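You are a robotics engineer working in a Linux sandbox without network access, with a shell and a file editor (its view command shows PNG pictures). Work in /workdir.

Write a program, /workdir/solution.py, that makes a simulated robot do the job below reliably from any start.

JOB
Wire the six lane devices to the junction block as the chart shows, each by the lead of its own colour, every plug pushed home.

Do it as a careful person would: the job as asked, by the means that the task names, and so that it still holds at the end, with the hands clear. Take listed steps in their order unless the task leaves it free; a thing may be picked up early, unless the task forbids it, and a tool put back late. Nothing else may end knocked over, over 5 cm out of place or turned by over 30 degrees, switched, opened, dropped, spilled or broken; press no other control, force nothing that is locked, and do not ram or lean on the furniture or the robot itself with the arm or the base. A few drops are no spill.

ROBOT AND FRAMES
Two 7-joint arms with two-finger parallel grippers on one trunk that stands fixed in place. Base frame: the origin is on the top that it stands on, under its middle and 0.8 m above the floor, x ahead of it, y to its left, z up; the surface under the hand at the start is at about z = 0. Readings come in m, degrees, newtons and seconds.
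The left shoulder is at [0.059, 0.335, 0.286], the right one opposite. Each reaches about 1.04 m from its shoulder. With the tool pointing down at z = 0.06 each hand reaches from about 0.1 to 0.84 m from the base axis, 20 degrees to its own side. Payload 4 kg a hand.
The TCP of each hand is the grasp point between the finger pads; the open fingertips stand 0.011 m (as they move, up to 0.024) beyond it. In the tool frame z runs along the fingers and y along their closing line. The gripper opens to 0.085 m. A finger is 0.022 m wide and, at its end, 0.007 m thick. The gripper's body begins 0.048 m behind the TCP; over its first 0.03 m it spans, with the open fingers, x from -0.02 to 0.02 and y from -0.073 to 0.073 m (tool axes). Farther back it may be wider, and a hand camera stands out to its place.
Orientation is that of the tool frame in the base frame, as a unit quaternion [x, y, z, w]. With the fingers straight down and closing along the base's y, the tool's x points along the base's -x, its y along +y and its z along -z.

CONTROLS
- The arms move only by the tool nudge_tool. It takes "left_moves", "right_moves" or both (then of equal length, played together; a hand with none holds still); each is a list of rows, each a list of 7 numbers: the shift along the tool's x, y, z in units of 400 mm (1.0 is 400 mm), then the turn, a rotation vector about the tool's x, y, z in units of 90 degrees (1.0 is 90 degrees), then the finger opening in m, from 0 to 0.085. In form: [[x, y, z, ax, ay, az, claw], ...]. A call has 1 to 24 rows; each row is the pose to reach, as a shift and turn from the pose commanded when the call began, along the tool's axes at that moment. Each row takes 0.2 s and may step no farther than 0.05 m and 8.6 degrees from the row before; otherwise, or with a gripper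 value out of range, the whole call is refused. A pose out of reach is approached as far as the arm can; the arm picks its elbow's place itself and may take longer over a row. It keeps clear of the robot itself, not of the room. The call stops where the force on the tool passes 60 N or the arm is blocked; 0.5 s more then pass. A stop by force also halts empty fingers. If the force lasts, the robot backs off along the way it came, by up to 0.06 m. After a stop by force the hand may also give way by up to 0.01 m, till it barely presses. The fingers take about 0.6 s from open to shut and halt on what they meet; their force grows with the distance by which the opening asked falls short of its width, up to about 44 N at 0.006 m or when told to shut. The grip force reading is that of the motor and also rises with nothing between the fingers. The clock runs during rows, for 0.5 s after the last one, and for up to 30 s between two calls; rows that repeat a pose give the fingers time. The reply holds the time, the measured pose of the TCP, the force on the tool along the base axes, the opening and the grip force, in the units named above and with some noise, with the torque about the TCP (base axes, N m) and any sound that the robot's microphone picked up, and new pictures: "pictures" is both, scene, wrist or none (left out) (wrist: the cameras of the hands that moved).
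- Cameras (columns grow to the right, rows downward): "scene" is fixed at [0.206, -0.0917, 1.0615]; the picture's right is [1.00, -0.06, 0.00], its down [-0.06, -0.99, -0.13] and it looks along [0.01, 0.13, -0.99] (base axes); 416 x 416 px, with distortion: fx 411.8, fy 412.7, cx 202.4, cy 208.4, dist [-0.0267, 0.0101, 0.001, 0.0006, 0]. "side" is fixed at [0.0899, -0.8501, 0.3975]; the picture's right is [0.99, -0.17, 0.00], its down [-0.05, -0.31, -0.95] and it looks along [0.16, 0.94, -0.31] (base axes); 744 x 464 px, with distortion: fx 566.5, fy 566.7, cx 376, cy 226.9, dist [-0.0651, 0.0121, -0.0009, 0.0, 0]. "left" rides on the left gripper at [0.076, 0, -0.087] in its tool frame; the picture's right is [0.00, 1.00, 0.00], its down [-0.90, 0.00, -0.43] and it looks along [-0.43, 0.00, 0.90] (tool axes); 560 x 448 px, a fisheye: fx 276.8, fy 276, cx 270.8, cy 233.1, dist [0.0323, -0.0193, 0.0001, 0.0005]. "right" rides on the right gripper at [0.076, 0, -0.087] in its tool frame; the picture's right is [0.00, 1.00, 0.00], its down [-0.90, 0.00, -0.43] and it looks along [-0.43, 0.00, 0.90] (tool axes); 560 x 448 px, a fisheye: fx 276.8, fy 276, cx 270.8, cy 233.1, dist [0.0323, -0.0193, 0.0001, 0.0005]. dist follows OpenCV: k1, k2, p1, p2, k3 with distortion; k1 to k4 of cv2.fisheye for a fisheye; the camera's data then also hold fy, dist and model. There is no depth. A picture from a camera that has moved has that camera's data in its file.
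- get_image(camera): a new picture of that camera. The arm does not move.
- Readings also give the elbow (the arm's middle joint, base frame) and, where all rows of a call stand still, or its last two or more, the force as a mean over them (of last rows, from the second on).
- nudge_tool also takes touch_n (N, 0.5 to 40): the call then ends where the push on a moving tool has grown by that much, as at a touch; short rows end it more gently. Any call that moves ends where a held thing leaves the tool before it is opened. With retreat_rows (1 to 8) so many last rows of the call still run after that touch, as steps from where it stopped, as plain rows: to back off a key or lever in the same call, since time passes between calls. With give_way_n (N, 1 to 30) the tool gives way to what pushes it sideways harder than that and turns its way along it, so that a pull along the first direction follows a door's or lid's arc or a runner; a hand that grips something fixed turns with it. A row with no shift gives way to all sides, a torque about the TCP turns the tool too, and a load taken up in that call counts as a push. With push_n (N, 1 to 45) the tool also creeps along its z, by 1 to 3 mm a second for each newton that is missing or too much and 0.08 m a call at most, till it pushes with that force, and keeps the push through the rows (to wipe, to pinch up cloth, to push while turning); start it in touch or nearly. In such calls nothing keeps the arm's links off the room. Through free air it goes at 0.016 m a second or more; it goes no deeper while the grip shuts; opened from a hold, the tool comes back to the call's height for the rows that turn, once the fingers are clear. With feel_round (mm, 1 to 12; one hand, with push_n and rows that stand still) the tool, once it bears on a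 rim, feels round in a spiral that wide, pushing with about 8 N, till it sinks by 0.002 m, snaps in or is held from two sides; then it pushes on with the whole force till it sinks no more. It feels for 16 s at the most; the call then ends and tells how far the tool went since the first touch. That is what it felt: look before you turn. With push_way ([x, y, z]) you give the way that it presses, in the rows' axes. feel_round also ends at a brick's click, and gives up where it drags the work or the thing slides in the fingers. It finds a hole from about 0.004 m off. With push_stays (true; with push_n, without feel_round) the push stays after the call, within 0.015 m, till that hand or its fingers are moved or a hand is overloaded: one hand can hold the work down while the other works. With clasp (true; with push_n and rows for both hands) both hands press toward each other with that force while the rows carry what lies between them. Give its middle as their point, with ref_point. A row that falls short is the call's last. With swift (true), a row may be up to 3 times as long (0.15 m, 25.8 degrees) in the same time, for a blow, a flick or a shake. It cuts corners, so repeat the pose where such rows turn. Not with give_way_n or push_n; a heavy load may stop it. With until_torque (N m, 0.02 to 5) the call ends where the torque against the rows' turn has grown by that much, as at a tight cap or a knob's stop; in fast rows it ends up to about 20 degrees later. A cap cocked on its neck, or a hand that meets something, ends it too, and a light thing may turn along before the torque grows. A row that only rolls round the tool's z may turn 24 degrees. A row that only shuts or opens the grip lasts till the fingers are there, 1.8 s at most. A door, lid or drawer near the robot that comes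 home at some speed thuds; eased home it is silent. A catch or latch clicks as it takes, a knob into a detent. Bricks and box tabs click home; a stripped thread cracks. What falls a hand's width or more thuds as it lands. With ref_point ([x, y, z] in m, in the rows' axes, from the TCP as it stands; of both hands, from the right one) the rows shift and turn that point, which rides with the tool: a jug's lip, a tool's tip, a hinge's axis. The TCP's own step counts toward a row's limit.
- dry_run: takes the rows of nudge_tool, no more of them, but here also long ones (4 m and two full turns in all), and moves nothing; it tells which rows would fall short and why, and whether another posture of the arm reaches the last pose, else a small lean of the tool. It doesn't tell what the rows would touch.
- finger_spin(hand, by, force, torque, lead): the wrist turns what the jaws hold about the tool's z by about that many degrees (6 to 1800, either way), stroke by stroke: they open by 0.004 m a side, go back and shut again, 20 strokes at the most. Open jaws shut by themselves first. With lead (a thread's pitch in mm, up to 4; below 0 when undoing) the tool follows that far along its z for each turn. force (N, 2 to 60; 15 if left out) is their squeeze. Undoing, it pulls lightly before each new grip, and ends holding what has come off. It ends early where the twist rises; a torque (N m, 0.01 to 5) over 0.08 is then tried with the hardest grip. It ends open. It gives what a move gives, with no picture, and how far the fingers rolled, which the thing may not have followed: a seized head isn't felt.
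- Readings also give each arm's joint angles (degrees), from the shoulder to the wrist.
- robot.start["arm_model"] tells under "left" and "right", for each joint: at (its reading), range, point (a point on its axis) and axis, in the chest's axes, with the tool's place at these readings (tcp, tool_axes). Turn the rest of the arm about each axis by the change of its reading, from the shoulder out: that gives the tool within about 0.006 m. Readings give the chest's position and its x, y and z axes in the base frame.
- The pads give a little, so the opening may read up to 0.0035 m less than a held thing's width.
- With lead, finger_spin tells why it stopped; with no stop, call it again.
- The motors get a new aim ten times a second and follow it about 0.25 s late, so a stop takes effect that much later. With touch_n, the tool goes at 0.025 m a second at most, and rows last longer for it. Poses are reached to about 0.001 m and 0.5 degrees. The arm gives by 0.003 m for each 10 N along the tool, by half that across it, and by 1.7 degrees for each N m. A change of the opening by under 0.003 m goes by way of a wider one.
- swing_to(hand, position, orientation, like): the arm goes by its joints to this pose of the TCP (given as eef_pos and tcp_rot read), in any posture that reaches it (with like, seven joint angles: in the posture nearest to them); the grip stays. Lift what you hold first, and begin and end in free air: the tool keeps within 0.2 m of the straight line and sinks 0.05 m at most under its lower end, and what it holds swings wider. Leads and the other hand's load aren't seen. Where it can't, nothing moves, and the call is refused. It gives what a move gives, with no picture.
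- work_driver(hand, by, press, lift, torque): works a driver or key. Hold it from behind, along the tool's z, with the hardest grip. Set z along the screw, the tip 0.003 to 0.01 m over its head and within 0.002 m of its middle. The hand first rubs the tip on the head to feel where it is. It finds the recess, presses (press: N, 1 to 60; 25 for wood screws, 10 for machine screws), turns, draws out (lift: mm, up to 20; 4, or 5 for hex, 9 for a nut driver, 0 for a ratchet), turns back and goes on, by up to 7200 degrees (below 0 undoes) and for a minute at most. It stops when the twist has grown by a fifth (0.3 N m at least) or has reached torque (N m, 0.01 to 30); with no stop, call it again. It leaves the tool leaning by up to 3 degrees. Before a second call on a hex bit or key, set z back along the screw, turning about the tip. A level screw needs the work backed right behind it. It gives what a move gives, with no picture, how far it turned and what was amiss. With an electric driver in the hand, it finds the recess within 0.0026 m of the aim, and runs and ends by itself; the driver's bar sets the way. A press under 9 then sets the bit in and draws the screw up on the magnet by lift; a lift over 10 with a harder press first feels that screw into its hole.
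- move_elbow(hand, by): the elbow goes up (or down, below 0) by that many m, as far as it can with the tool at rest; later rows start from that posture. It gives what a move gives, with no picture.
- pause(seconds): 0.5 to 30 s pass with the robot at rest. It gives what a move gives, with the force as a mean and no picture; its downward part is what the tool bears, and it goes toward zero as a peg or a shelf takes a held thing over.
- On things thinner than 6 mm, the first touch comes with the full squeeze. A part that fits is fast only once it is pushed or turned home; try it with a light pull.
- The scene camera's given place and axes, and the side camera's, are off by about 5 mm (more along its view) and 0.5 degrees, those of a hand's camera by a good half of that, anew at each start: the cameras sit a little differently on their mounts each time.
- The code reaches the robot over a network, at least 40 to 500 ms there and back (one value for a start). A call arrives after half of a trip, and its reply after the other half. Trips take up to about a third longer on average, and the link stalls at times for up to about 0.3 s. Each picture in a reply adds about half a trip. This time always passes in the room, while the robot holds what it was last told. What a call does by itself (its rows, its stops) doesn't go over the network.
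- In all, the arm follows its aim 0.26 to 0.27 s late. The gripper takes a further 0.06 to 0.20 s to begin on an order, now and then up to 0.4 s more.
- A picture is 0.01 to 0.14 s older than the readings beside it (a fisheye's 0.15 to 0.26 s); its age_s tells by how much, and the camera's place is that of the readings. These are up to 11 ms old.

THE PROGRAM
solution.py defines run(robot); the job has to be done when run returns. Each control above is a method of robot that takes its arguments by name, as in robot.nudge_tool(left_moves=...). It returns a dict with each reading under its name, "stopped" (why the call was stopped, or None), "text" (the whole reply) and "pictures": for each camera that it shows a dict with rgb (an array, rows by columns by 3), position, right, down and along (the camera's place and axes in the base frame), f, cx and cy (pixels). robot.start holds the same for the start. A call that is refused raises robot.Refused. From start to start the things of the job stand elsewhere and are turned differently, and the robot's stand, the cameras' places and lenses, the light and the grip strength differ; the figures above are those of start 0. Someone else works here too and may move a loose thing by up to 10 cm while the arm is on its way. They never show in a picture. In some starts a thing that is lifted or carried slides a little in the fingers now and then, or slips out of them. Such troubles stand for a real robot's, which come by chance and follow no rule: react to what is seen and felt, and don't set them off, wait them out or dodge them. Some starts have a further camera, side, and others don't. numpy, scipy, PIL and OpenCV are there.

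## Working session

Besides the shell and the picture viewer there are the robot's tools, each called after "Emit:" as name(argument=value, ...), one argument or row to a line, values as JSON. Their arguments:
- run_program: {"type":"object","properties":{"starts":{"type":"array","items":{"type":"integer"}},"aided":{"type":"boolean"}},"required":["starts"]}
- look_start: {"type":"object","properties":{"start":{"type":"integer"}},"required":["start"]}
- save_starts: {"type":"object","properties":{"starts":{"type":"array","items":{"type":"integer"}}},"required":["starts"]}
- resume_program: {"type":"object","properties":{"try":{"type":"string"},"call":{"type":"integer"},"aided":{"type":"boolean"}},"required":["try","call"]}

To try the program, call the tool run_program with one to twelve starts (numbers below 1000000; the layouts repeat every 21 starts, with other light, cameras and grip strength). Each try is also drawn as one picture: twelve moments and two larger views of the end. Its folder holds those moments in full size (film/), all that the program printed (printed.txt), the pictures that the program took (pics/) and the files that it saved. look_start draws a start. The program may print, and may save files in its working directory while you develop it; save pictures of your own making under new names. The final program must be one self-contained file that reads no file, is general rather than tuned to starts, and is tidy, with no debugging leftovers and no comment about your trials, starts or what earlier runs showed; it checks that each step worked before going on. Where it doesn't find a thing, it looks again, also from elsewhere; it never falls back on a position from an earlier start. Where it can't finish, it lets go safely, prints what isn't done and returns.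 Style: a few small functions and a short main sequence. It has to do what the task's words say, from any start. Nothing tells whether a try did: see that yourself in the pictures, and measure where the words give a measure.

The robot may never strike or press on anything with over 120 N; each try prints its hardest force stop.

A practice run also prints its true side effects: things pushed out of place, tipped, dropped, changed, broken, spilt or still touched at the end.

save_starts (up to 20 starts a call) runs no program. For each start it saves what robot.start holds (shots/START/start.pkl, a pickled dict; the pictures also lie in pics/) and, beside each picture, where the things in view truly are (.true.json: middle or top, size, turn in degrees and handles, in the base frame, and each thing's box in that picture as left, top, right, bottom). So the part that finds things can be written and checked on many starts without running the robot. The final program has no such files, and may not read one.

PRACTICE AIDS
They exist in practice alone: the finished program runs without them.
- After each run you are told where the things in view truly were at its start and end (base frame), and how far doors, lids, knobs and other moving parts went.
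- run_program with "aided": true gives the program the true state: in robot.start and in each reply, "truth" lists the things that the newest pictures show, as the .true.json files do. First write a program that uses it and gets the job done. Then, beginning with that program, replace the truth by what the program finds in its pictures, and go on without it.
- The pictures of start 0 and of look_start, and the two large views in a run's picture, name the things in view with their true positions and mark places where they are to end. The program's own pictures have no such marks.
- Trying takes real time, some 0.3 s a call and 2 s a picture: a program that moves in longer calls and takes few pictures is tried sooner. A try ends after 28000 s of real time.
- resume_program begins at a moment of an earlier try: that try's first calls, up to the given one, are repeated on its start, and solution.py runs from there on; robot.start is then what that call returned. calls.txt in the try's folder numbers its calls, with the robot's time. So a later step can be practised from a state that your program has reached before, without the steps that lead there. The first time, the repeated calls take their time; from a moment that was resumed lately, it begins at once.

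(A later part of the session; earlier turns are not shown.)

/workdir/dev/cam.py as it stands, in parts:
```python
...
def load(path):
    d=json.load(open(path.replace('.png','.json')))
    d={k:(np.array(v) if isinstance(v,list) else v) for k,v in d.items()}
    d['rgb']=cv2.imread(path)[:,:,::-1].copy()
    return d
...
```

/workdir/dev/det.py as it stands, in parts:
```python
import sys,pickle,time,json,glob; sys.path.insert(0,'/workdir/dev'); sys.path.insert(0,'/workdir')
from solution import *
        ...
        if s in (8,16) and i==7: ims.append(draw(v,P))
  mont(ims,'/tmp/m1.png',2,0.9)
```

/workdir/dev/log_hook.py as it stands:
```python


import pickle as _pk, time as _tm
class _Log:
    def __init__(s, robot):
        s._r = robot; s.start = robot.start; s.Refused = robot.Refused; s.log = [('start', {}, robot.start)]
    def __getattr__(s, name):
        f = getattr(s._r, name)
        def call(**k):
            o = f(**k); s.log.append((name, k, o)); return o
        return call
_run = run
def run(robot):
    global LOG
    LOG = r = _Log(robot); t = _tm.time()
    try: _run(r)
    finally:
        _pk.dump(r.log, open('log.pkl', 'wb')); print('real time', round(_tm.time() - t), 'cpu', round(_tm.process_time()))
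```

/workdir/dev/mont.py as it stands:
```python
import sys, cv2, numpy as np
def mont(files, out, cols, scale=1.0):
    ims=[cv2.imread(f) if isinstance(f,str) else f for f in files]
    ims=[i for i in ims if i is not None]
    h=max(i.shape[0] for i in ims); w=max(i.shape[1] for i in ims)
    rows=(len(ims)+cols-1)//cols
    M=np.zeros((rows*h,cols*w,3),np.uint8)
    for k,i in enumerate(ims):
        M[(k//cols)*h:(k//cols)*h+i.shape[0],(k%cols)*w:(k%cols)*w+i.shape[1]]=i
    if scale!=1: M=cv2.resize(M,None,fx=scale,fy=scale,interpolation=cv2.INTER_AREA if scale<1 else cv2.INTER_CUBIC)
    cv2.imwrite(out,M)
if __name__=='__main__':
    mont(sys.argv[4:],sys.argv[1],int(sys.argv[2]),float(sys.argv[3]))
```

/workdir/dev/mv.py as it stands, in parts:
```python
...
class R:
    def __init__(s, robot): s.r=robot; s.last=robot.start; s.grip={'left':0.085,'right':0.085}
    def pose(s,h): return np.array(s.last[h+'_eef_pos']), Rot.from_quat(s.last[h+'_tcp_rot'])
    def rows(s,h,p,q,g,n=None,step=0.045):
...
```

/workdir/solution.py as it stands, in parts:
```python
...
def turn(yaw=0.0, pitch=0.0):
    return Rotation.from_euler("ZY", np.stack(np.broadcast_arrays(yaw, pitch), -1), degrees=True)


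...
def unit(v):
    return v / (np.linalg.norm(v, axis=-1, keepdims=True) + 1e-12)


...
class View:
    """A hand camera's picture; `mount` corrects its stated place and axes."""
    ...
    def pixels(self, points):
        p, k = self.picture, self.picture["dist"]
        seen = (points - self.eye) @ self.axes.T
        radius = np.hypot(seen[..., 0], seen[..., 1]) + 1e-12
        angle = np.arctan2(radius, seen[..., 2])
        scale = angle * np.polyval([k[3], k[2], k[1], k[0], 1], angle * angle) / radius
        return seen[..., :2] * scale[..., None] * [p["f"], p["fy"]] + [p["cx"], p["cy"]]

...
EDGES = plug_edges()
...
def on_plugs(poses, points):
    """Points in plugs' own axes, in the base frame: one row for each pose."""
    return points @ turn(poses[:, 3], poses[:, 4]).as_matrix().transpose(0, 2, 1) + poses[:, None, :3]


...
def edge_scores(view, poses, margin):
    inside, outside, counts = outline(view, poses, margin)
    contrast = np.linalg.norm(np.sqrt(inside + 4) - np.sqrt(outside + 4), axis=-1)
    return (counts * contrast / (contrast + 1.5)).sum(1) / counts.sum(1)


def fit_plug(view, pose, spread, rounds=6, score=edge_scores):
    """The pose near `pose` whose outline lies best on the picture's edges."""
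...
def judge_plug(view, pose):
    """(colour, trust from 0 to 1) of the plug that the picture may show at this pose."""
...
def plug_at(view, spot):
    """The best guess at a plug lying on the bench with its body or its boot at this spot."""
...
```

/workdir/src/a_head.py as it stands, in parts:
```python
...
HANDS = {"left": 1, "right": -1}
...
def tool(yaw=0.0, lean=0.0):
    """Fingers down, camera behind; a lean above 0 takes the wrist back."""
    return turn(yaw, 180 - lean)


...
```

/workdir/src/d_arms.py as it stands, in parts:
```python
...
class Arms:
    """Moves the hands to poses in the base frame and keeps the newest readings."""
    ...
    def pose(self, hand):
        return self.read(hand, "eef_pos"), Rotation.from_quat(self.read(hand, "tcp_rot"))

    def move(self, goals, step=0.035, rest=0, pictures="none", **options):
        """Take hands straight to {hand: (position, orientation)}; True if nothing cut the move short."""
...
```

```bash
cd /workdir; cat > /tmp/t.py <<'E'
def show(o,h,tag):
    extra=[l for l in o['text'].split('\n') if not l.startswith(('left_','right_','chest','t:','left joints','right joints'))]
    print(tag,o['t'],o[h+'_eef_pos'],'F',o[h+'_ft_force'],o[h+'_gripper_width'],o[h+'_grasp_force'],o['stopped'] or '',extra or '')
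def run(robot):
    arms=Arms(robot); A=np.array
    for h,s in HANDS.items():
        o=robot.swing_to(hand=h,position=[0.36,s*0.2,0.2],orientation=list(tool(0,10).as_quat()),like=[-25,25,-65,125,35,50,120])
        print(o['t'],o[h+'_joint angles'],o[h+'_elbow'],o[h+'_eef_pos']); arms.reply=o; arms.aim[h]=arms.pose(h)
    print(robot.dry_run(left_moves=[[0.1/0.4,0.1/0.4,0.17/0.4,0,0,0,0.03]]))
    print(robot.dry_run(left_moves=[[0,0,0.1/0.4,0,0,0,0.03]]))
    for h,(x,y,yaw),sy,off in [('left',(0.425,0.002,-17),0.045,(0,0)),('left',(0.380,0.340,1),0.27,(0.003,0)),('right',(0.407,-0.181,-8),-0.21,(0,-0.003)),('left',(0.35,0.198,18),0.2,(-0.003,0.003))]:
        arms.opening[h]=0.024
        arms.move({h:(A([x,y,0.08]),tool(yaw))},rest=2,pictures='wrist'); show(arms.reply,h,'hover')
        arms.move({h:(A([x,y,0.03]),tool(yaw))},rest=1,touch_n=8); show(arms.reply,h,'down')
        arms.opening[h]=0; arms.move({h:arms.aim[h]},rest=1); show(arms.reply,h,'shut')
        z=arms.pose(h)[0][2]+0.022
        arms.move({h:(A([x,y,0.085]),tool(yaw))})
        arms.move({h:(A([0.455,sy,0.085]),tool())})
        goal=A([0.467,sy+off[0],z+off[1]])
        arms.move({h:(goal,tool())},step=0.01,rest=2,pictures='wrist'); show(arms.reply,h,'pre'); print(goal,arms.reply[h+'_joint angles'])
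        o=arms.reply=robot.nudge_tool(**{h+'_moves':[[0,0,0,0,0,0,0]]*5},push_n=18,push_way=[-1,0,0],feel_round=5,pictures='wrist'); show(o,h,'push')
        for k in range(7 if off==(0.003,0) else 1):
            o=arms.reply=robot.nudge_tool(**{h+'_moves':[[0.004/0.4,0,0,0,0,0,0]]*3}); show(o,h,'pull')
        o=arms.reply=robot.nudge_tool(**{h+'_moves':[[0,0,0,0,0,0,0.024]]*2}); show(o,h,'open')
        arms.opening[h]=0.024; arms.aim[h]=arms.pose(h)
        arms.move({h:(arms.aim[h][0]+[-0.005,0,0.05],tool())}); show(arms.reply,h,'up')
        arms.move({h:(A([0.44,HANDS[h]*0.22-0.04,0.2]),tool())},rest=1,pictures='wrist'); print(arms.reply[h+'_joint angles'])
E
cat src/a_head.py src/b_rail.py src/b2_chart.py src/c_plugs.py src/d_arms.py /tmp/t.py dev/log_hook.py > solution.py
```

```text
(no output)
```

Emit:
run_program(
  starts=[4],
)

```text
start 4: the program ran to its end; ended at 114 s after 54 calls; force stops 0; side effects: none; picture: runs/007_start4/film.png
truly, at the start (base frame, m): yellow lead middle [0.246, 0.123, 0.004]; yellow plug middle [0.35, 0.198, 0.008], turned -72.0 degrees; yellow plug middle [0.374, 0.122, 0.008], turned -74.0 degrees; blue lead middle [0.259, 0.298, 0.003]; blue plug middle [0.38, 0.34, 0.008], turned -89.0 degrees; blue plug middle [0.382, 0.26, 0.008], turned -89.0 degrees; red lead middle [0.32, 0.076, 0.003]; red plug middle [0.448, 0.079, 0.008], turned -107.0 degrees; red plug middle [0.425, 0.002, 0.008], turned -107.0 degrees; white lead middle [0.305, -0.124, 0.003]; white plug middle [0.442, -0.112, 0.008], turned -96.0 degrees; white plug middle [0.407, -0.181, 0.008], turned -98.0 degrees; green lead middle [0.307, -0.098, 0.004]; green plug middle [0.43, -0.062, 0.008], turned -91.0 degrees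; green plug middle [0.429, -0.141, 0.008], turned -92.0 degrees; black lead middle [0.304, -0.362, 0.003]
truly, at the end (base frame, m): yellow lead middle [0.319, 0.182, 0.01]; yellow plug middle [0.482, 0.2, 0.031], turned -90.0 degrees; yellow plug middle [0.375, 0.123, 0.008], turned -74.0 degrees; blue lead middle [0.307, 0.301, 0.003]; blue plug middle [0.451, 0.274, 0.008], turned -111.0 degrees; blue plug middle [0.385, 0.257, 0.008], turned -79.0 degrees; red lead middle [0.347, 0.074, 0.01]; red plug middle [0.448, 0.079, 0.008], turned -107.0 degrees; red plug middle [0.482, 0.045, 0.031], turned -90.0 degrees; white lead middle [0.343, -0.161, 0.009]; white plug middle [0.442, -0.112, 0.008], turned -98.0 degrees; white plug middle [0.483, -0.21, 0.03], turned -90.0 degrees; green lead middle [0.307, -0.102, 0.004]; green plug middle [0.43, -0.062, 0.008], turned -91.0 degrees; green plug middle [0.429, -0.141, 0.008], turned -92.0 degrees; black lead middle [0.304, -0.362, 0.003]
0.0158 21.0  ['heard: pop']
pull 56.3 [0.4643, 0.2706, 0.0548] F [-0.2, 0.3, -0.5] 0.0158 21.3  
pull 57.8 [0.4598, 0.2707, 0.0545] F [-1.0, -0.3, -0.1] 0.0158 21.0  
pull 59.3 [0.4564, 0.2705, 0.0552] F [-0.5, 0.5, -0.6] 0.0158 20.6  
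pull 60.8 [0.4518, 0.2708, 0.0551] F [0.6, -0.4, -0.9] 0.0158 20.8  
open 62.4 [0.4517, 0.2708, 0.055] F [0.7, -0.5, 0.3] 0.0241 0.0  
up 63.7 [0.4455, 0.2707, 0.1044] F [-0.9, -0.2, -0.5] 0.0241 0.0  
[-18.5, 33.4, -61.1, 101.7, 32.2, 64.7, 126.9]
hover 67.9 [0.4061, -0.1812, 0.0809] F [0.1, -0.6, 0.1] 0.0242 0.1  
down 71.3 [0.406, -0.1809, 0.0301] F [0.2, 0.2, -0.4] 0.0242 0.0  
shut 72.8 [0.406, -0.1809, 0.0301] F [0.1, 0.0, 0.1] 0.0161 20.8  
pre 77.7 [0.466, -0.2103, 0.0495] F [0.3, 0.4, -0.3] 0.0161 20.8  
[ 0.467  -0.21    0.0491] [-14.4, 47.6, -47.4, 109.0, 48.6, 46.1, 119.7]
push 82.3 [0.4821, -0.2105, 0.052] F [-0.4, -0.7, -1.0] 0.0161 20.5 stopped in row 5 (right hand): it sank and bears again, or is held from two sides; the commanded pose is now the measured one ['the right tool went since the first touch: [0.0094, 0.0001, 0.0025]', 'heard: snap', 'stopped in row 5 (right hand): it sank and bears again, or is held from two sides; the commanded pose is now the measured one']
pull 84.0 [0.4819, -0.2105, 0.0518] F [6.7, 0.7, -3.6] 0.0161 21.1  
open 86.0 [0.4819, -0.2105, 0.0518] F [-1.1, 0.1, 0.0] 0.0243 0.0  
up 87.3 [0.4735, -0.21, 0.1023] F [0.3, -0.8, 0.0] 0.0243 0.0  
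[-33.4, 31.5, -64.2, 105.4, 31.2, 63.8, 138.0]
hover 91.8 [0.3478, 0.1975, 0.0792] F [0.2, -0.6, 0.3] 0.0241 0.0  
down 95.1 [0.3473, 0.1977, 0.0288] F [-0.9, 0.4, 1.0] 0.0241 0.1  
shut 96.8 [0.3474, 0.1978, 0.0289] F [-0.1, 0.0, 0.3] 0.0159 20.5  
pre 102.3 [0.4649, 0.1966, 0.0523] F [-1.1, 0.1, 0.7] 0.0159 21.0  
[0.467  0.197  0.0539] [-12.2, 47.4, -47.1, 108.0, 47.6, 46.9, 118.9]
push 106.3 [0.4816, 0.1992, 0.052] F [-1.1, 0.2, 0.0] 0.0159 21.2 stopped in row 5 (left hand): it sank and bears again, or is held from two sides; the commanded pose is now the measured one ['the left tool went since the first touch: [0.0075, 0.0, 0.0006]', 'heard: snap', 'stopped in row 5 (left hand): it sank and bears again, or is held from two sides; the commanded pose is now the measured one']
pull 108.0 [0.4813, 0.1993, 0.0518] F [7.9, -2.1, -4.9] 0.0159 21.5  
open 110.0 [0.4813, 0.1993, 0.0518] F [-0.5, -0.5, 0.0] 0.0241 0.0  
up 111.3 [0.4738, 0.1974, 0.1023] F [0.0, 0.5, 0.3] 0.0241 0.1  
[-17.9, 32.9, -60.3, 101.3, 31.5, 65.0, 127.2]
real time 210 cpu 1
```

```bash
cd /workdir; cut -c1-420 $(ls -d runs/* | tail -1)/printed.txt | head -48
```

```text
2.4 [-32.6, 16.5, -71.7, 123.1, 30.1, 47.5, 122.7] [0.1515, 0.4001, 0.6909] [0.3598, 0.2005, 0.1997]
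5.2 [-32.4, 15.9, -71.2, 123.2, 29.5, 47.1, 123.3] [0.1462, -0.3951, 0.6921] [0.3596, -0.2003, 0.2]
{'stopped': None, 'text': 'left hand would fall short: row 1 (row 1: joint 4 at its end (1 is at the shoulder); short by 0.082 m and 0.0 degrees; no clear posture reaches the last pose from here; it does with the tool turned by [-10.0, 11.0, -2.0] degrees about the base axes)', 'left hand would fall short': 'row 1 (row 1: joint 4 at its end (1 is at the shoulder); short by 0.082 m and 0.0 degrees; no clear posture re
{'stopped': None, 'text': 'every row is in reach', 'every row is in reach': '', 'pictures': {}}
hover 8.9 [0.4238, -0.0001, 0.0801] F [0.0, 0.4, -0.3] 0.0241 0.0  
down 12.2 [0.4245, 0.0012, 0.0307] F [0.7, 0.3, 0.6] 0.0241 0.1  
shut 14.0 [0.4245, 0.001, 0.031] F [0.2, 0.3, 0.1] 0.016 20.8  
pre 19.0 [0.4671, 0.0432, 0.0533] F [0.5, -0.9, -1.0] 0.016 21.0  
[0.467 0.045 0.053] [8.0, 53.2, -47.3, 93.8, 46.6, 54.4, 107.7]
push 23.7 [0.4841, 0.0439, 0.054] F [0.2, 0.5, -0.7] 0.016 20.6 stopped in row 5 (left hand): it sank and bears again, or is held from two sides; the commanded pose is now the measured one ['the left tool went since the first touch: [0.0077, -0.0006, 0.0012]', 'heard: snap', 'stopped in row 5 (left hand): it sank and bears again, or is held from two sides; the commanded pose is now the measured one']
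pull 25.4 [0.4839, 0.044, 0.0539] F [5.9, -1.5, -2.6] 0.016 20.8  
open 27.4 [0.4839, 0.044, 0.0538] F [-0.7, -0.4, -1.2] 0.0242 0.1  
up 28.8 [0.4756, 0.0454, 0.1052] F [-0.2, 0.2, -0.1] 0.0242 0.1  
[-19.5, 33.5, -62.1, 101.8, 32.0, 65.1, 127.1]
hover 33.7 [0.3769, 0.3398, 0.081] F [-0.3, 0.5, 0.6] 0.0242 0.1  
down 37.1 [0.3761, 0.3403, 0.0294] F [-0.6, 0.0, 0.4] 0.0242 0.0  
shut 38.6 [0.3762, 0.3404, 0.0295] F [-0.4, 0.0, 0.3] 0.0158 20.4  
pre 43.8 [0.4615, 0.2736, 0.052] F [0.0, -0.5, 0.1] 0.0158 20.7  
[0.467  0.273  0.0515] [-23.9, 46.5, -48.4, 111.8, 49.0, 45.6, 126.7]
push 49.9 [0.4798, 0.2701, 0.0528] F [-1.9, 0.2, -0.7] 0.0158 20.6 stopped in row 5 (left hand): it sank and bears again, or is held from two sides; the commanded pose is now the measured one ['the left tool went since the first touch: [0.0097, -0.0037, 0.0014]', 'heard: snap', 'stopped in row 5 (left hand): it sank and bears again, or is held from two sides; the commanded pose is now the measured one']
pull 51.6 [0.4797, 0.2701, 0.0526] F [7.7, 0.0, -6.1] 0.0158 21.0  
pull 53.2 [0.4774, 0.2701, 0.0529] F [9.5, -0.6, -4.5] 0.0158 20.7  
pull 54.7 [0.4681, 0.2705, 0.0541] F [0.2, -0.4, 0.5] 0.0158 21.0  ['heard: pop']
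pull 56.3 [0.4643, 0.2706, 0.0548] F [-0.2, 0.3, -0.5] 0.0158 21.3  
pull 57.8 [0.4598, 0.2707, 0.0545] F [-1.0, -0.3, -0.1] 0.0158 21.0  
pull 59.3 [0.4564, 0.2705, 0.0552] F [-0.5, 0.5, -0.6] 0.0158 20.6  
pull 60.8 [0.4518, 0.2708, 0.0551] F [0.6, -0.4, -0.9] 0.0158 20.8  
open 62.4 [0.4517, 0.2708, 0.055] F [0.7, -0.5, 0.3] 0.0241 0.0  
up 63.7 [0.4455, 0.2707, 0.1044] F [-0.9, -0.2, -0.5] 0.0241 0.0  
[-18.5, 33.4, -61.1, 101.7, 32.2, 64.7, 126.9]
hover 67.9 [0.4061, -0.1812, 0.0809] F [0.1, -0.6, 0.1] 0.0242 0.1  
down 71.3 [0.406, -0.1809, 0.0301] F [0.2, 0.2, -0.4] 0.0242 0.0  
shut 72.8 [0.406, -0.1809, 0.0301] F [0.1, 0.0, 0.1] 0.0161 20.8  
pre 77.7 [0.466, -0.2103, 0.0495] F [0.3, 0.4, -0.3] 0.0161 20.8  
[ 0.467  -0.21    0.0491] [-14.4, 47.6, -47.4, 109.0, 48.6, 46.1, 119.7]
push 82.3 [0.4821, -0.2105, 0.052] F [-0.4, -0.7, -1.0] 0.0161 20.5 stopped in row 5 (right hand): it sank and bears again, or is held from two sides; the commanded pose is now the measured one ['the right tool went since the first touch: [0.0094, 0.0001, 0.0025]', 'heard: snap', 'stopped in row 5 (right hand): it sank and bears again, or is held from two sides; the commanded pose is now the measured one']
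pull 84.0 [0.4819, -0.2105, 0.0518] F [6.7, 0.7, -3.6] 0.0161 21.1  
open 86.0 [0.4819, -0.2105, 0.0518] F [-1.1, 0.1, 0.0] 0.0243 0.0  
up 87.3 [0.4735, -0.21, 0.1023] F [0.3, -0.8, 0.0] 0.0243 0.0  
[-33.4, 31.5, -64.2, 105.4, 31.2, 63.8, 138.0]
hover 91.8 [0.3478, 0.1975, 0.0792] F [0.2, -0.6, 0.3] 0.0241 0.0  
down 95.1 [0.3473, 0.1977, 0.0288] F [-0.9, 0.4, 1.0] 0.0241 0.1  
shut 96.8 [0.3474, 0.1978, 0.0289] F [-0.1, 0.0, 0.3] 0.0159 20.5  
pre 102.3 [0.4649, 0.1966, 0.0523] F [-1.1, 0.1, 0.7] 0.0159 21.0  
[0.467  0.197  0.0539] [-12.2, 47.4, -47.1, 108.0, 47.6, 46.9, 118.9]
push 106.3 [0.4816, 0.1992, 0.052] F [-1.1, 0.2, 0.0] 0.0159 21.2 stopped in row 5 (left hand): it sank and bears again, or is held from two sides; the commanded pose is now the measured one ['the left tool went since the first touch: [0.0075, 0.0, 0.0006]', 'heard: snap', 'stopped in row 5 (left hand): it sank and bears again, or is held from two sides; the commanded pose is now the measured one']
pull 108.0 [0.4813, 0.1993, 0.0518] F [7.9, -2.1, -4.9] 0.0159 21.5  
open 110.0 [0.4813, 0.1993, 0.0518] F [-0.5, -0.5, 0.0] 0.0241 0.0  
```

```bash
cd /workdir; cat > dev/close.py <<'E'
import sys,pickle,time,json,glob; sys.path.insert(0,'/workdir/dev'); sys.path.insert(0,'/workdir')
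from solution import *
from mont import mont
np.set_printoptions(precision=4,suppress=True,linewidth=170)
M={'left':np.array([0.0069,0.0023,-0.001,0.0133,-0.002,-0.0018]),'right':np.array([-0.0019,0.0021,-0.0015,-0.0007,0.0055,0.0009])}
def crop(v,pose,r=75,k=2.5):
    c=v.pixels(pose[:3]).astype(int); im=cv2.resize(v.picture['rgb'][c[1]-r:c[1]+r,c[0]-r:c[0]+r],None,fx=k,fy=k,interpolation=cv2.INTER_CUBIC).copy()
    point,way,first,second,radius=EDGES
    sight=unit(turn(pose[3],pose[4]).inv().apply(v.eye-pose[:3])-point); n=unit(np.cross(way,sight)); n*=np.where((n*(first+second)).sum(-1,keepdims=True)<0,-1,1)
    ok=(sight*first).sum(-1)*(sight*second).sum(-1)<=0
    for q in ((v.pixels(on_plugs(pose[None],point+n*radius))[0][ok]-c+r+0.5)*k-0.5): cv2.circle(im,tuple(q.round().astype(int)),1,(0,255,255),-1)
    return im[:,:,::-1]
if __name__=='__main__':
  log=pickle.load(open('runs/007_start4/log.pkl','rb')); ims=[[],[]]
  for n,k,o in log[1:]:
    for h,p in o.get('pictures',{}).items():
        v=View(p,M[h]); t=np.array(o[h+'_eef_pos']); R=Rotation.from_quat(o[h+'_tcp_rot'])
        yaw=np.degrees(np.arctan2(*(-R.as_matrix()[1::-1,0])))
        if 0.075<t[2]<0.09:
            pl=plug_at(v,t); pose=fit_plug(v,pl.pose,[0.001,0.001,0,2,0]); p2=fit_plug(v,pose,[0.001,0.001,0.001,2,3],8); print('hover',pl.pose,pose,p2,judge_plug(v,pose)); ims[0].append(crop(v,pose)); last=pose
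        elif o[h+'_gripper_width']<0.02 and 'push_n' not in k:
            e=np.r_[t+R.apply(rel),yaw,0]
            pose=fit_plug(v,e,[0.002,0,0,0,0]); p2=fit_plug(v,pose,[0.002,0,0.002,0,4],8)
            print('hand',pose-e,p2-e,edge_scores(v,np.array([e,pose,p2]),0.0006),judge_plug(v,pose)); ims[1].append(crop(v,pose))
    for h in HANDS:
        if h+'_moves' in k and k[h+'_moves'][0][6]==0 and not np.any(k[h+'_moves'][-1][:6]) and 'push_n' not in k:
            rel=Rotation.from_quat(o[h+'_tcp_rot']).inv().apply(last[:3]-o[h+'_eef_pos']); print('rel',rel); rel[1]=0
  mont(ims[0]+ims[1],'/tmp/m1.png',4,1)
E
python3 dev/close.py
```

```text
hover [  0.4271   0.0027   0.008  -16.9998   0.    ] [  0.4271   0.0028   0.008  -16.8115   0.    ] [  0.4269   0.0027   0.0079 -16.8667  -5.8961] ('red', np.float64(0.7321429849914869))
rel [-0.0019  0.0025  0.023 ]
hand [0.0003 0.     0.     0.     0.    ] [ 0.0038  0.     -0.0051  0.     -0.9928] [0.481  0.4897 0.5632] ('red', np.float64(0.44840425517810445))
hover [0.3813 0.3415 0.008  1.0626 0.    ] [0.3814 0.3414 0.008  1.2522 0.    ] [ 0.3814  0.3414  0.0078  1.323  -5.7529] ('blue', np.float64(0.7147049537071815))
rel [-0.0053  0.0009  0.0215]
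hand [0.0018 0.     0.     0.     0.    ] [ 0.0057  0.     -0.0058  0.     -2.8211] [0.4761 0.5172 0.5738] ('blue', np.float64(0.36683227535557905))
hover [ 0.4092 -0.1805  0.008  -7.6789  0.    ] [ 0.4093 -0.1805  0.008  -7.965   0.    ] [ 0.4096 -0.1805  0.0074 -8.0907  2.1625] ('white', np.float64(0.7286720897793831))
rel [-0.0033  0.0008  0.0221]
hand [0.0003 0.     0.     0.     0.    ] [-0.0022  0.      0.004   0.      9.0667] [0.6263 0.6308 0.7015] ('white', np.float64(0.4943448430229252))
hover [ 0.3518  0.199   0.008  18.0534  0.    ] [ 0.3517  0.1991  0.008  17.8203  0.    ] [ 0.3521  0.1992  0.0069 17.9307  1.1716] ('yellow', np.float64(0.8045509883335659))
rel [-0.0045 -0.0001  0.0209]
hand [0.0005 0.     0.     0.     0.    ] [ 0.0029  0.     -0.0036  0.      2.4364] [0.5432 0.5506 0.6002] ('yellow', np.float64(0.2938064331196437))
```

View /tmp/m1.png

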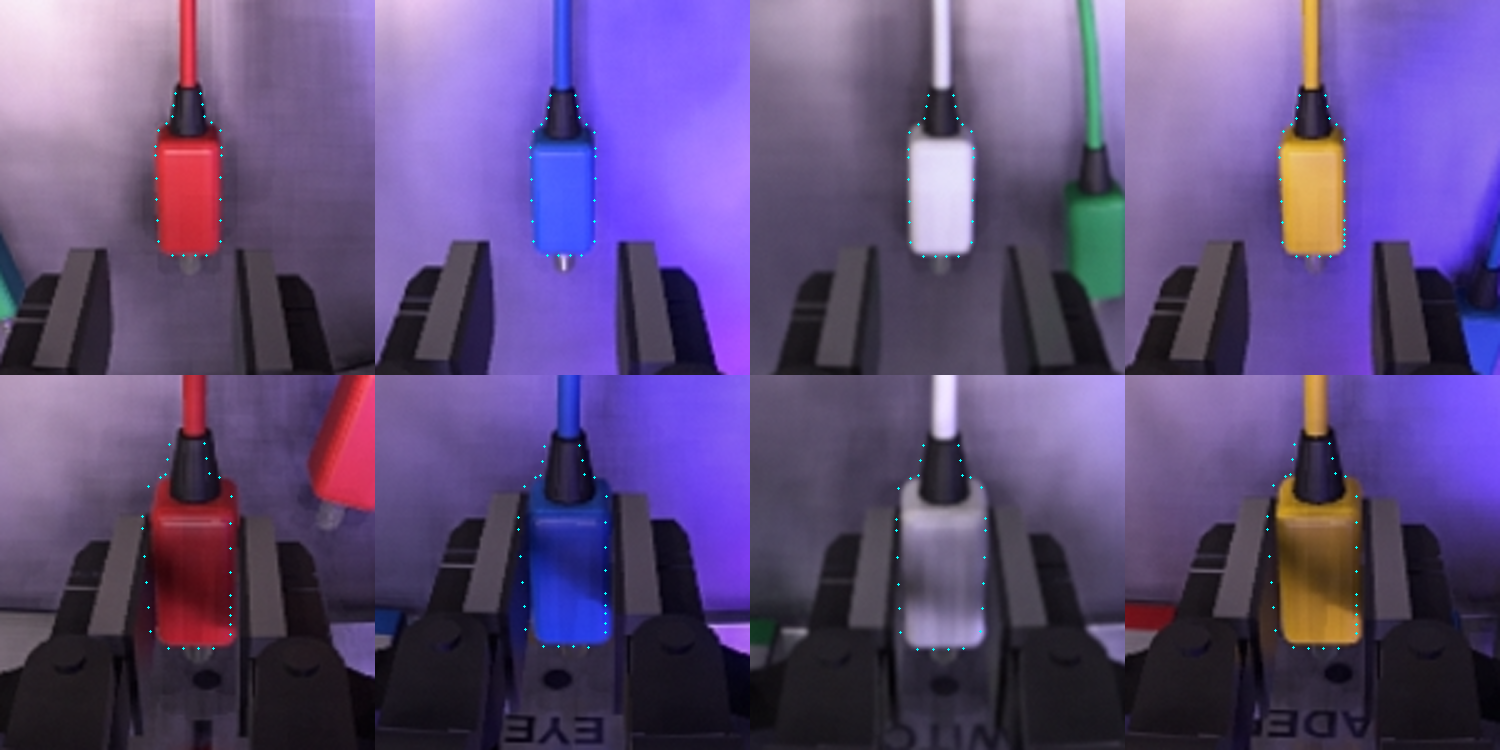

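```bash
cd /workdir; ls -la . src dev runs; cat src/a_head.py src/b_rail.py src/b2_chart.py
```

```text
.:
total 52
drwxr-xr-x  8 agent agent  4096 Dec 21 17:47 .
drwxr-xr-x 22 root  root   4096 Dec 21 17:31 ..
drwxr-xr-x  2 agent agent  4096 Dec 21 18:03 dev
drwxr-xr-x  2 agent agent  4096 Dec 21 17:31 pics
drwxr-xr-x 12 agent agent  4096 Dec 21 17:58 runs
drwxr-xr-x 23 agent agent  4096 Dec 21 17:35 shots
-rw-r--r--  1 agent agent 20000 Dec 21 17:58 solution.py
drwxr-xr-x  2 agent agent  4096 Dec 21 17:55 src
drwxr-xr-x  3 agent agent  4096 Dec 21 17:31 start0

dev:
total 48
drwxr-xr-x 2 agent agent 4096 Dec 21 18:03 .
drwxr-xr-x 8 agent agent 4096 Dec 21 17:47 ..
-rw-r--r-- 1 agent agent 2178 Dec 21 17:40 ba.py
-rw-r--r-- 1 agent agent 1243 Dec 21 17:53 cal.pkl
-rw-r--r-- 1 agent agent 1212 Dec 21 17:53 cal.py
-rw-r--r-- 1 agent agent 2354 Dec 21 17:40 cam.py
-rw-r--r-- 1 agent agent 1244 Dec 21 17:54 chart.py
-rw-r--r-- 1 agent agent 2119 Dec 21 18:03 close.py
-rw-r--r-- 1 agent agent 1801 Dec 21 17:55 det.py
-rw-r--r-- 1 agent agent  589 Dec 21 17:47 log_hook.py
-rw-r--r-- 1 agent agent  668 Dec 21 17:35 mont.py
-rw-r--r-- 1 agent agent 1044 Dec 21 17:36 mv.py

runs:
total 48
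drwxr-xr-x 12 agent agent 4096 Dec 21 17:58 .
drwxr-xr-x  8 agent agent 4096 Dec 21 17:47 ..
drwxr-xr-x  4 agent agent 4096 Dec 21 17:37 003_start4
drwxr-xr-x  4 agent agent 4096 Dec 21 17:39 004_start4
drwxr-xr-x  4 agent agent 4096 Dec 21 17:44 005_start4
drwxr-xr-x  4 agent agent 4096 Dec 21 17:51 006_start0
drwxr-xr-x  4 agent agent 4096 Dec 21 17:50 006_start12
drwxr-xr-x  4 agent agent 4096 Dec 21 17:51 006_start16
drwxr-xr-x  4 agent agent 4096 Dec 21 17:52 006_start19
drwxr-xr-x  4 agent agent 4096 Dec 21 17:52 006_start8
drwxr-xr-x  4 agent agent 4096 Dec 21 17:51 006_start9
drwxr-xr-x  4 agent agent 4096 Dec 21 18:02 007_start4

src:
total 32
drwxr-xr-x 2 agent agent 4096 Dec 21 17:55 .
drwxr-xr-x 8 agent agent 4096 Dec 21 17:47 ..
-rw-r--r-- 1 agent agent 3624 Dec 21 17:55 a_head.py
-rw-r--r-- 1 agent agent 3138 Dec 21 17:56 b2_chart.py
-rw-r--r-- 1 agent agent 3054 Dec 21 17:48 b_rail.py
-rw-r--r-- 1 agent agent 5381 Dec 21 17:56 c_plugs.py
-rw-r--r-- 1 agent agent 1967 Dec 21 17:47 d_arms.py
"""Wire six lane devices to their junction block as the chart shows."""
from collections import namedtuple

import cv2
import numpy as np
from scipy.ndimage import maximum_filter
from scipy.optimize import least_squares, linear_sum_assignment
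from scipy.spatial.transform import Rotation

HANDS = {"left": 1, "right": -1}
SHOULDER = np.array([0.059, 0.335, 0.286])
WRIST = 0.31                    # from the TCP back to the wrist's middle
UP = np.array([0.0, 0.0, 1.0])

# The rail's frame: x into the socket faces, y to the left, origin on the bench under the block's middle.
SOCKET_Y = np.array([310, 240, 170, 85, 51, 17, -17, -51, -85, -170, -240, -310]) / 1000
SOCKET_Z = 0.03
SOCKETS = np.c_[np.zeros(12), SOCKET_Y, np.full(12, SOCKET_Z)]
DEVICES = [0, 1, 2, 9, 10, 11]
PORTS = [3, 4, 5, 6, 7, 8]
CHART_ROW = np.array([0.108, 0, 0.274])          # the middle of the chart's first row
CHART_DOWN = -np.array([0.259, 0, 0.966])
SWATCH_Y, PAPER_Y, DIGIT_Y = -0.01, -0.118, -0.156

HUES = {"red": -5, "yellow": 48, "green": 135, "blue": 215}
COLOURS = [*HUES, "white", "black"]
DEBUG = {}

Plug = namedtuple("Plug", "pose colour trust")


class Trouble(Exception):
    """A step that the job cannot do without has failed."""


def turn(yaw=0.0, pitch=0.0):
    return Rotation.from_euler("ZY", np.stack(np.broadcast_arrays(yaw, pitch), -1), degrees=True)


def tool(yaw=0.0, lean=0.0):
    """Fingers down, camera behind; a lean above 0 takes the wrist back."""
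    return turn(yaw, 180 - lean)


def place(pose, points):
    """Points of a frame that stands on the bench at (x, y, yaw), in the base frame."""
    return np.asarray(points, float) @ turn(pose[2]).as_matrix().T + [pose[0], pose[1], 0]


def grid(corner, across, down, columns, rows):
    u, v = np.meshgrid(np.arange(columns), np.arange(rows))
    return np.asarray(corner) + u[..., None] * across + v[..., None] * down


def unit(v):
    return v / (np.linalg.norm(v, axis=-1, keepdims=True) + 1e-12)


# ---------------------------------------------------------------- cameras

class View:
    """A hand camera's picture; `mount` corrects its stated place and axes."""

    def __init__(self, picture, mount=np.zeros(6)):
        self.picture, self.rgb = picture, picture["rgb"].astype(np.float32)
        stated = np.array([picture["right"], picture["down"], picture["along"]], float)
        self.eye = picture["position"] + mount[:3] @ stated
        self.axes = Rotation.from_rotvec(mount[3:]).as_matrix().T @ stated

    def pixels(self, points):
        p, k = self.picture, self.picture["dist"]
        seen = (points - self.eye) @ self.axes.T
        radius = np.hypot(seen[..., 0], seen[..., 1]) + 1e-12
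        angle = np.arctan2(radius, seen[..., 2])
        scale = angle * np.polyval([k[3], k[2], k[1], k[0], 1], angle * angle) / radius
        return seen[..., :2] * scale[..., None] * [p["f"], p["fy"]] + [p["cx"], p["cy"]]

    def colours(self, points):
        """The picture's colours at a two-dimensional array of points."""
        return cv2.remap(self.rgb, self.pixels(points).astype(np.float32), None, cv2.INTER_LINEAR)

    def shows(self, points):
        """Which points lie inside the lens's circle and above the hand's own fingers."""
        p, (u, v) = self.picture, np.moveaxis(self.pixels(points), -1, 0)
        rows, columns = p["rgb"].shape[:2]
        across, down = (u - p["cx"]) / p["f"], (v - p["cy"]) / p["fy"]
        fingers = down > np.interp(abs(across), [0.6, 0.65, 1.0], [0.07, 0.28, 0.4])
        return (np.hypot(across, down) < 1.04) & ~fingers & (u > 2) & (u < columns - 3) & (v > 2) & (v < rows - 3)


# ---------------------------------------------------------------- rail and chart

def dark_spots(grey, radius):
    """How much darker each place is than the darkest point of a ring round it, from 0 to 1."""
    smooth = cv2.GaussianBlur(grey, (0, 0), radius / 4)
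    ring = np.zeros((2 * radius + 1,) * 2, np.uint8)
    cv2.circle(ring, (radius, radius), radius, 1)
    around = cv2.erode(smooth, ring)
    return np.clip((around - smooth) / (around + 10), 0, 1)


def find_rail(view):
    """The rail's pose at which most sockets fall on dark spots, and how many do."""
    best = (0, None)
    for yaw in (0, -3, 3, -6, 6):
        for x in np.arange(0.35, 0.58, 0.005):
            strip = place((x, 0, yaw), grid([0, 0.6, SOCKET_Z + 0.018], [0, -0.001, 0], [0, 0, -0.001], 1200, 37))
            spots = dark_spots(view.colours(strip).mean(2), 6)
            spots = np.minimum(cv2.dilate(spots, np.ones((3, 3))) / 0.15, 1)[8:-8]
            votes = sum(spots[:, k:k + 580] for k in np.round(310 - 1000 * SOCKET_Y).astype(int)).max(0)
            if votes.max() > best[0]:
                middle = place((x, 0, yaw), [0, 0.29 - votes.argmax() / 1000, 0])
                best = (votes.max(), np.array([middle[0], middle[1], yaw]))
    return best


def find_hole(view, rail, socket, reach):
    """The pixel of a socket's hole within `reach` of where it is expected, or None."""
    step, n = 0.00025, int(reach / 0.00025) + 21
    patch = place(rail, grid(SOCKETS[socket] + [0, n * step, n * step], [0, -step, 0], [0, 0, -step], 2 * n + 1, 2 * n + 1))
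    if unit(patch[n, n] - view.eye)[0] < 0.4:
        return None
    hole = cv2.GaussianBlur((np.hypot(*np.mgrid[-20:21, -20:21]) > 12).astype(np.float32), (0, 0), 3)
    match = cv2.matchTemplate(view.colours(patch).mean(2), hole, cv2.TM_CCOEFF_NORMED)
    row, column = np.unravel_index(match.argmax(), match.shape)
    if match.max() < 0.85 or {row, column} & {0, len(match) - 1}:
        return None
    return view.pixels(patch[row + 20, column + 20])


def adjust(pictures, rail, mounts, reach):
    """Fit the rail's pose and both camera mounts to the holes in [(hand, picture)]."""
    holes = [(hand, picture, socket, find_hole(View(picture, mounts[hand]), rail, socket, reach))
             for hand, picture in pictures for socket in range(12)]
    holes = [hole for hole in holes if hole[3] is not None]

    def unpack(x):
        return x[:3], {"left": x[3:9], "right": x[9:]}

    def misfit(x):
        pose, mount = unpack(x)
        sockets = place(pose, SOCKETS)
        pixels = [View(picture, mount[hand]).pixels(sockets[k]) - seen for hand, picture, k, seen in holes]
        return np.concatenate(pixels + [x[3:] / np.tile([0.02] * 3 + [0.03] * 3, 2)])

    fit = least_squares(misfit, np.r_[rail, mounts["left"], mounts["right"]], loss="soft_l1", f_scale=0.3, x_scale="jac")
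    close = np.hypot(*fit.fun[:-12].reshape(-1, 2).T) < 0.8
    support = min(sum(ok for ok, hole in zip(close, holes) if hole[0] == hand) for hand in HANDS)
    return *unpack(fit.x), support


def colour_costs(rgb, neutral):
    """How unlike each lead colour `rgb` is, beside something neutral in the same light."""
    tint = np.log(rgb + 25) - 0.5 * np.log(neutral + 25)
    chroma = complex(tint[0] - (tint[1] + tint[2]) / 2, 0.866 * (tint[1] - tint[2]))
    vivid = np.clip((abs(chroma) - 0.1) / 0.2, 0, 1)
    bright = np.clip((rgb.sum() / (neutral.sum() + 1) - 0.7) / 0.25, 0, 1)
    costs = {name: 1 - vivid + abs(np.angle(chroma / np.exp(1j * np.radians(hue)))) for name, hue in HUES.items()}
    costs.update(white=vivid + 1 - bright, black=vivid + bright)
    return np.array([costs[name] for name in COLOURS])


def name_colours(samples):
    """The colour names of six (rgb, neutral) samples, each name once."""
    costs = np.array([colour_costs(*sample) for sample in samples])
    rows, names = linear_sum_assignment(costs)
    if costs[rows, names].max() > 0.9:
        raise Trouble("the colours on the chart or on the devices are not clear")
    return [COLOURS[k] for k in names]


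def patch_colour(view, rail, middle, down):
    points = place(rail, grid(middle + np.array([0, 0.01, 0]), [0, -0.002, 0], down, 11, 2))
    return np.median(view.colours(points).reshape(-1, 3), 0)


def device_colours(views, rail):
    """The colour of the band at each device's foot."""
    samples = []
    for socket in DEVICES:
        clear = [view for view in views if find_hole(view, rail, socket, 0.002) is not None]
        if not clear:
            raise Trouble("a device is not in sight")
        samples.append([np.median([patch_colour(view, rail, [0, SOCKET_Y[socket], z], -0.001 * UP) for view in clear], 0)
                        for z in (0.009, 0.019)])
    return name_colours(samples)


def read_chart(chart, views, rail):
    """{colour: its two sockets, left first}; the chart's digits are matched with those on the block."""
    rows = CHART_ROW + np.outer(range(6), 0.0296 * CHART_DOWN)
    colours = name_colours([[patch_colour(chart, rail, row + [0, y, 0], 0.002 * CHART_DOWN) for y in (SWATCH_Y, PAPER_Y)]
                            for row in rows])
    digits = [chart.colours(place(rail, grid(row + [0, DIGIT_Y + 0.016, 0] - 0.02 * CHART_DOWN,
                                             [0, -0.0005, 0], 0.0005 * CHART_DOWN, 65, 81))).mean(2) for row in rows]
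    likeness = np.zeros((6, 6))
    for k, port in enumerate(PORTS):
        for view in views:
            if find_hole(view, rail, port, 0.002) is not None:
                glyph = view.colours(place(rail, grid([0, SOCKET_Y[port] + 0.0063, 0.0595], [0, -0.00035, 0], -0.00035 * UP, 37, 54)))
                matches = [cv2.matchTemplate(digit, glyph.mean(2), cv2.TM_CCOEFF_NORMED).max() for digit in digits]
                likeness[:, k] = np.maximum(likeness[:, k], matches)
    ports = linear_sum_assignment(-likeness)[1]
    DEBUG['likeness'] = likeness
    if likeness[range(6), ports].min() < 0.6:
        raise Trouble("the chart's port numbers are not clear")
    devices = dict(zip(device_colours(views, rail), DEVICES))
    return {colour: sorted([devices[colour], PORTS[port]]) for colour, port in zip(colours, ports)}
```

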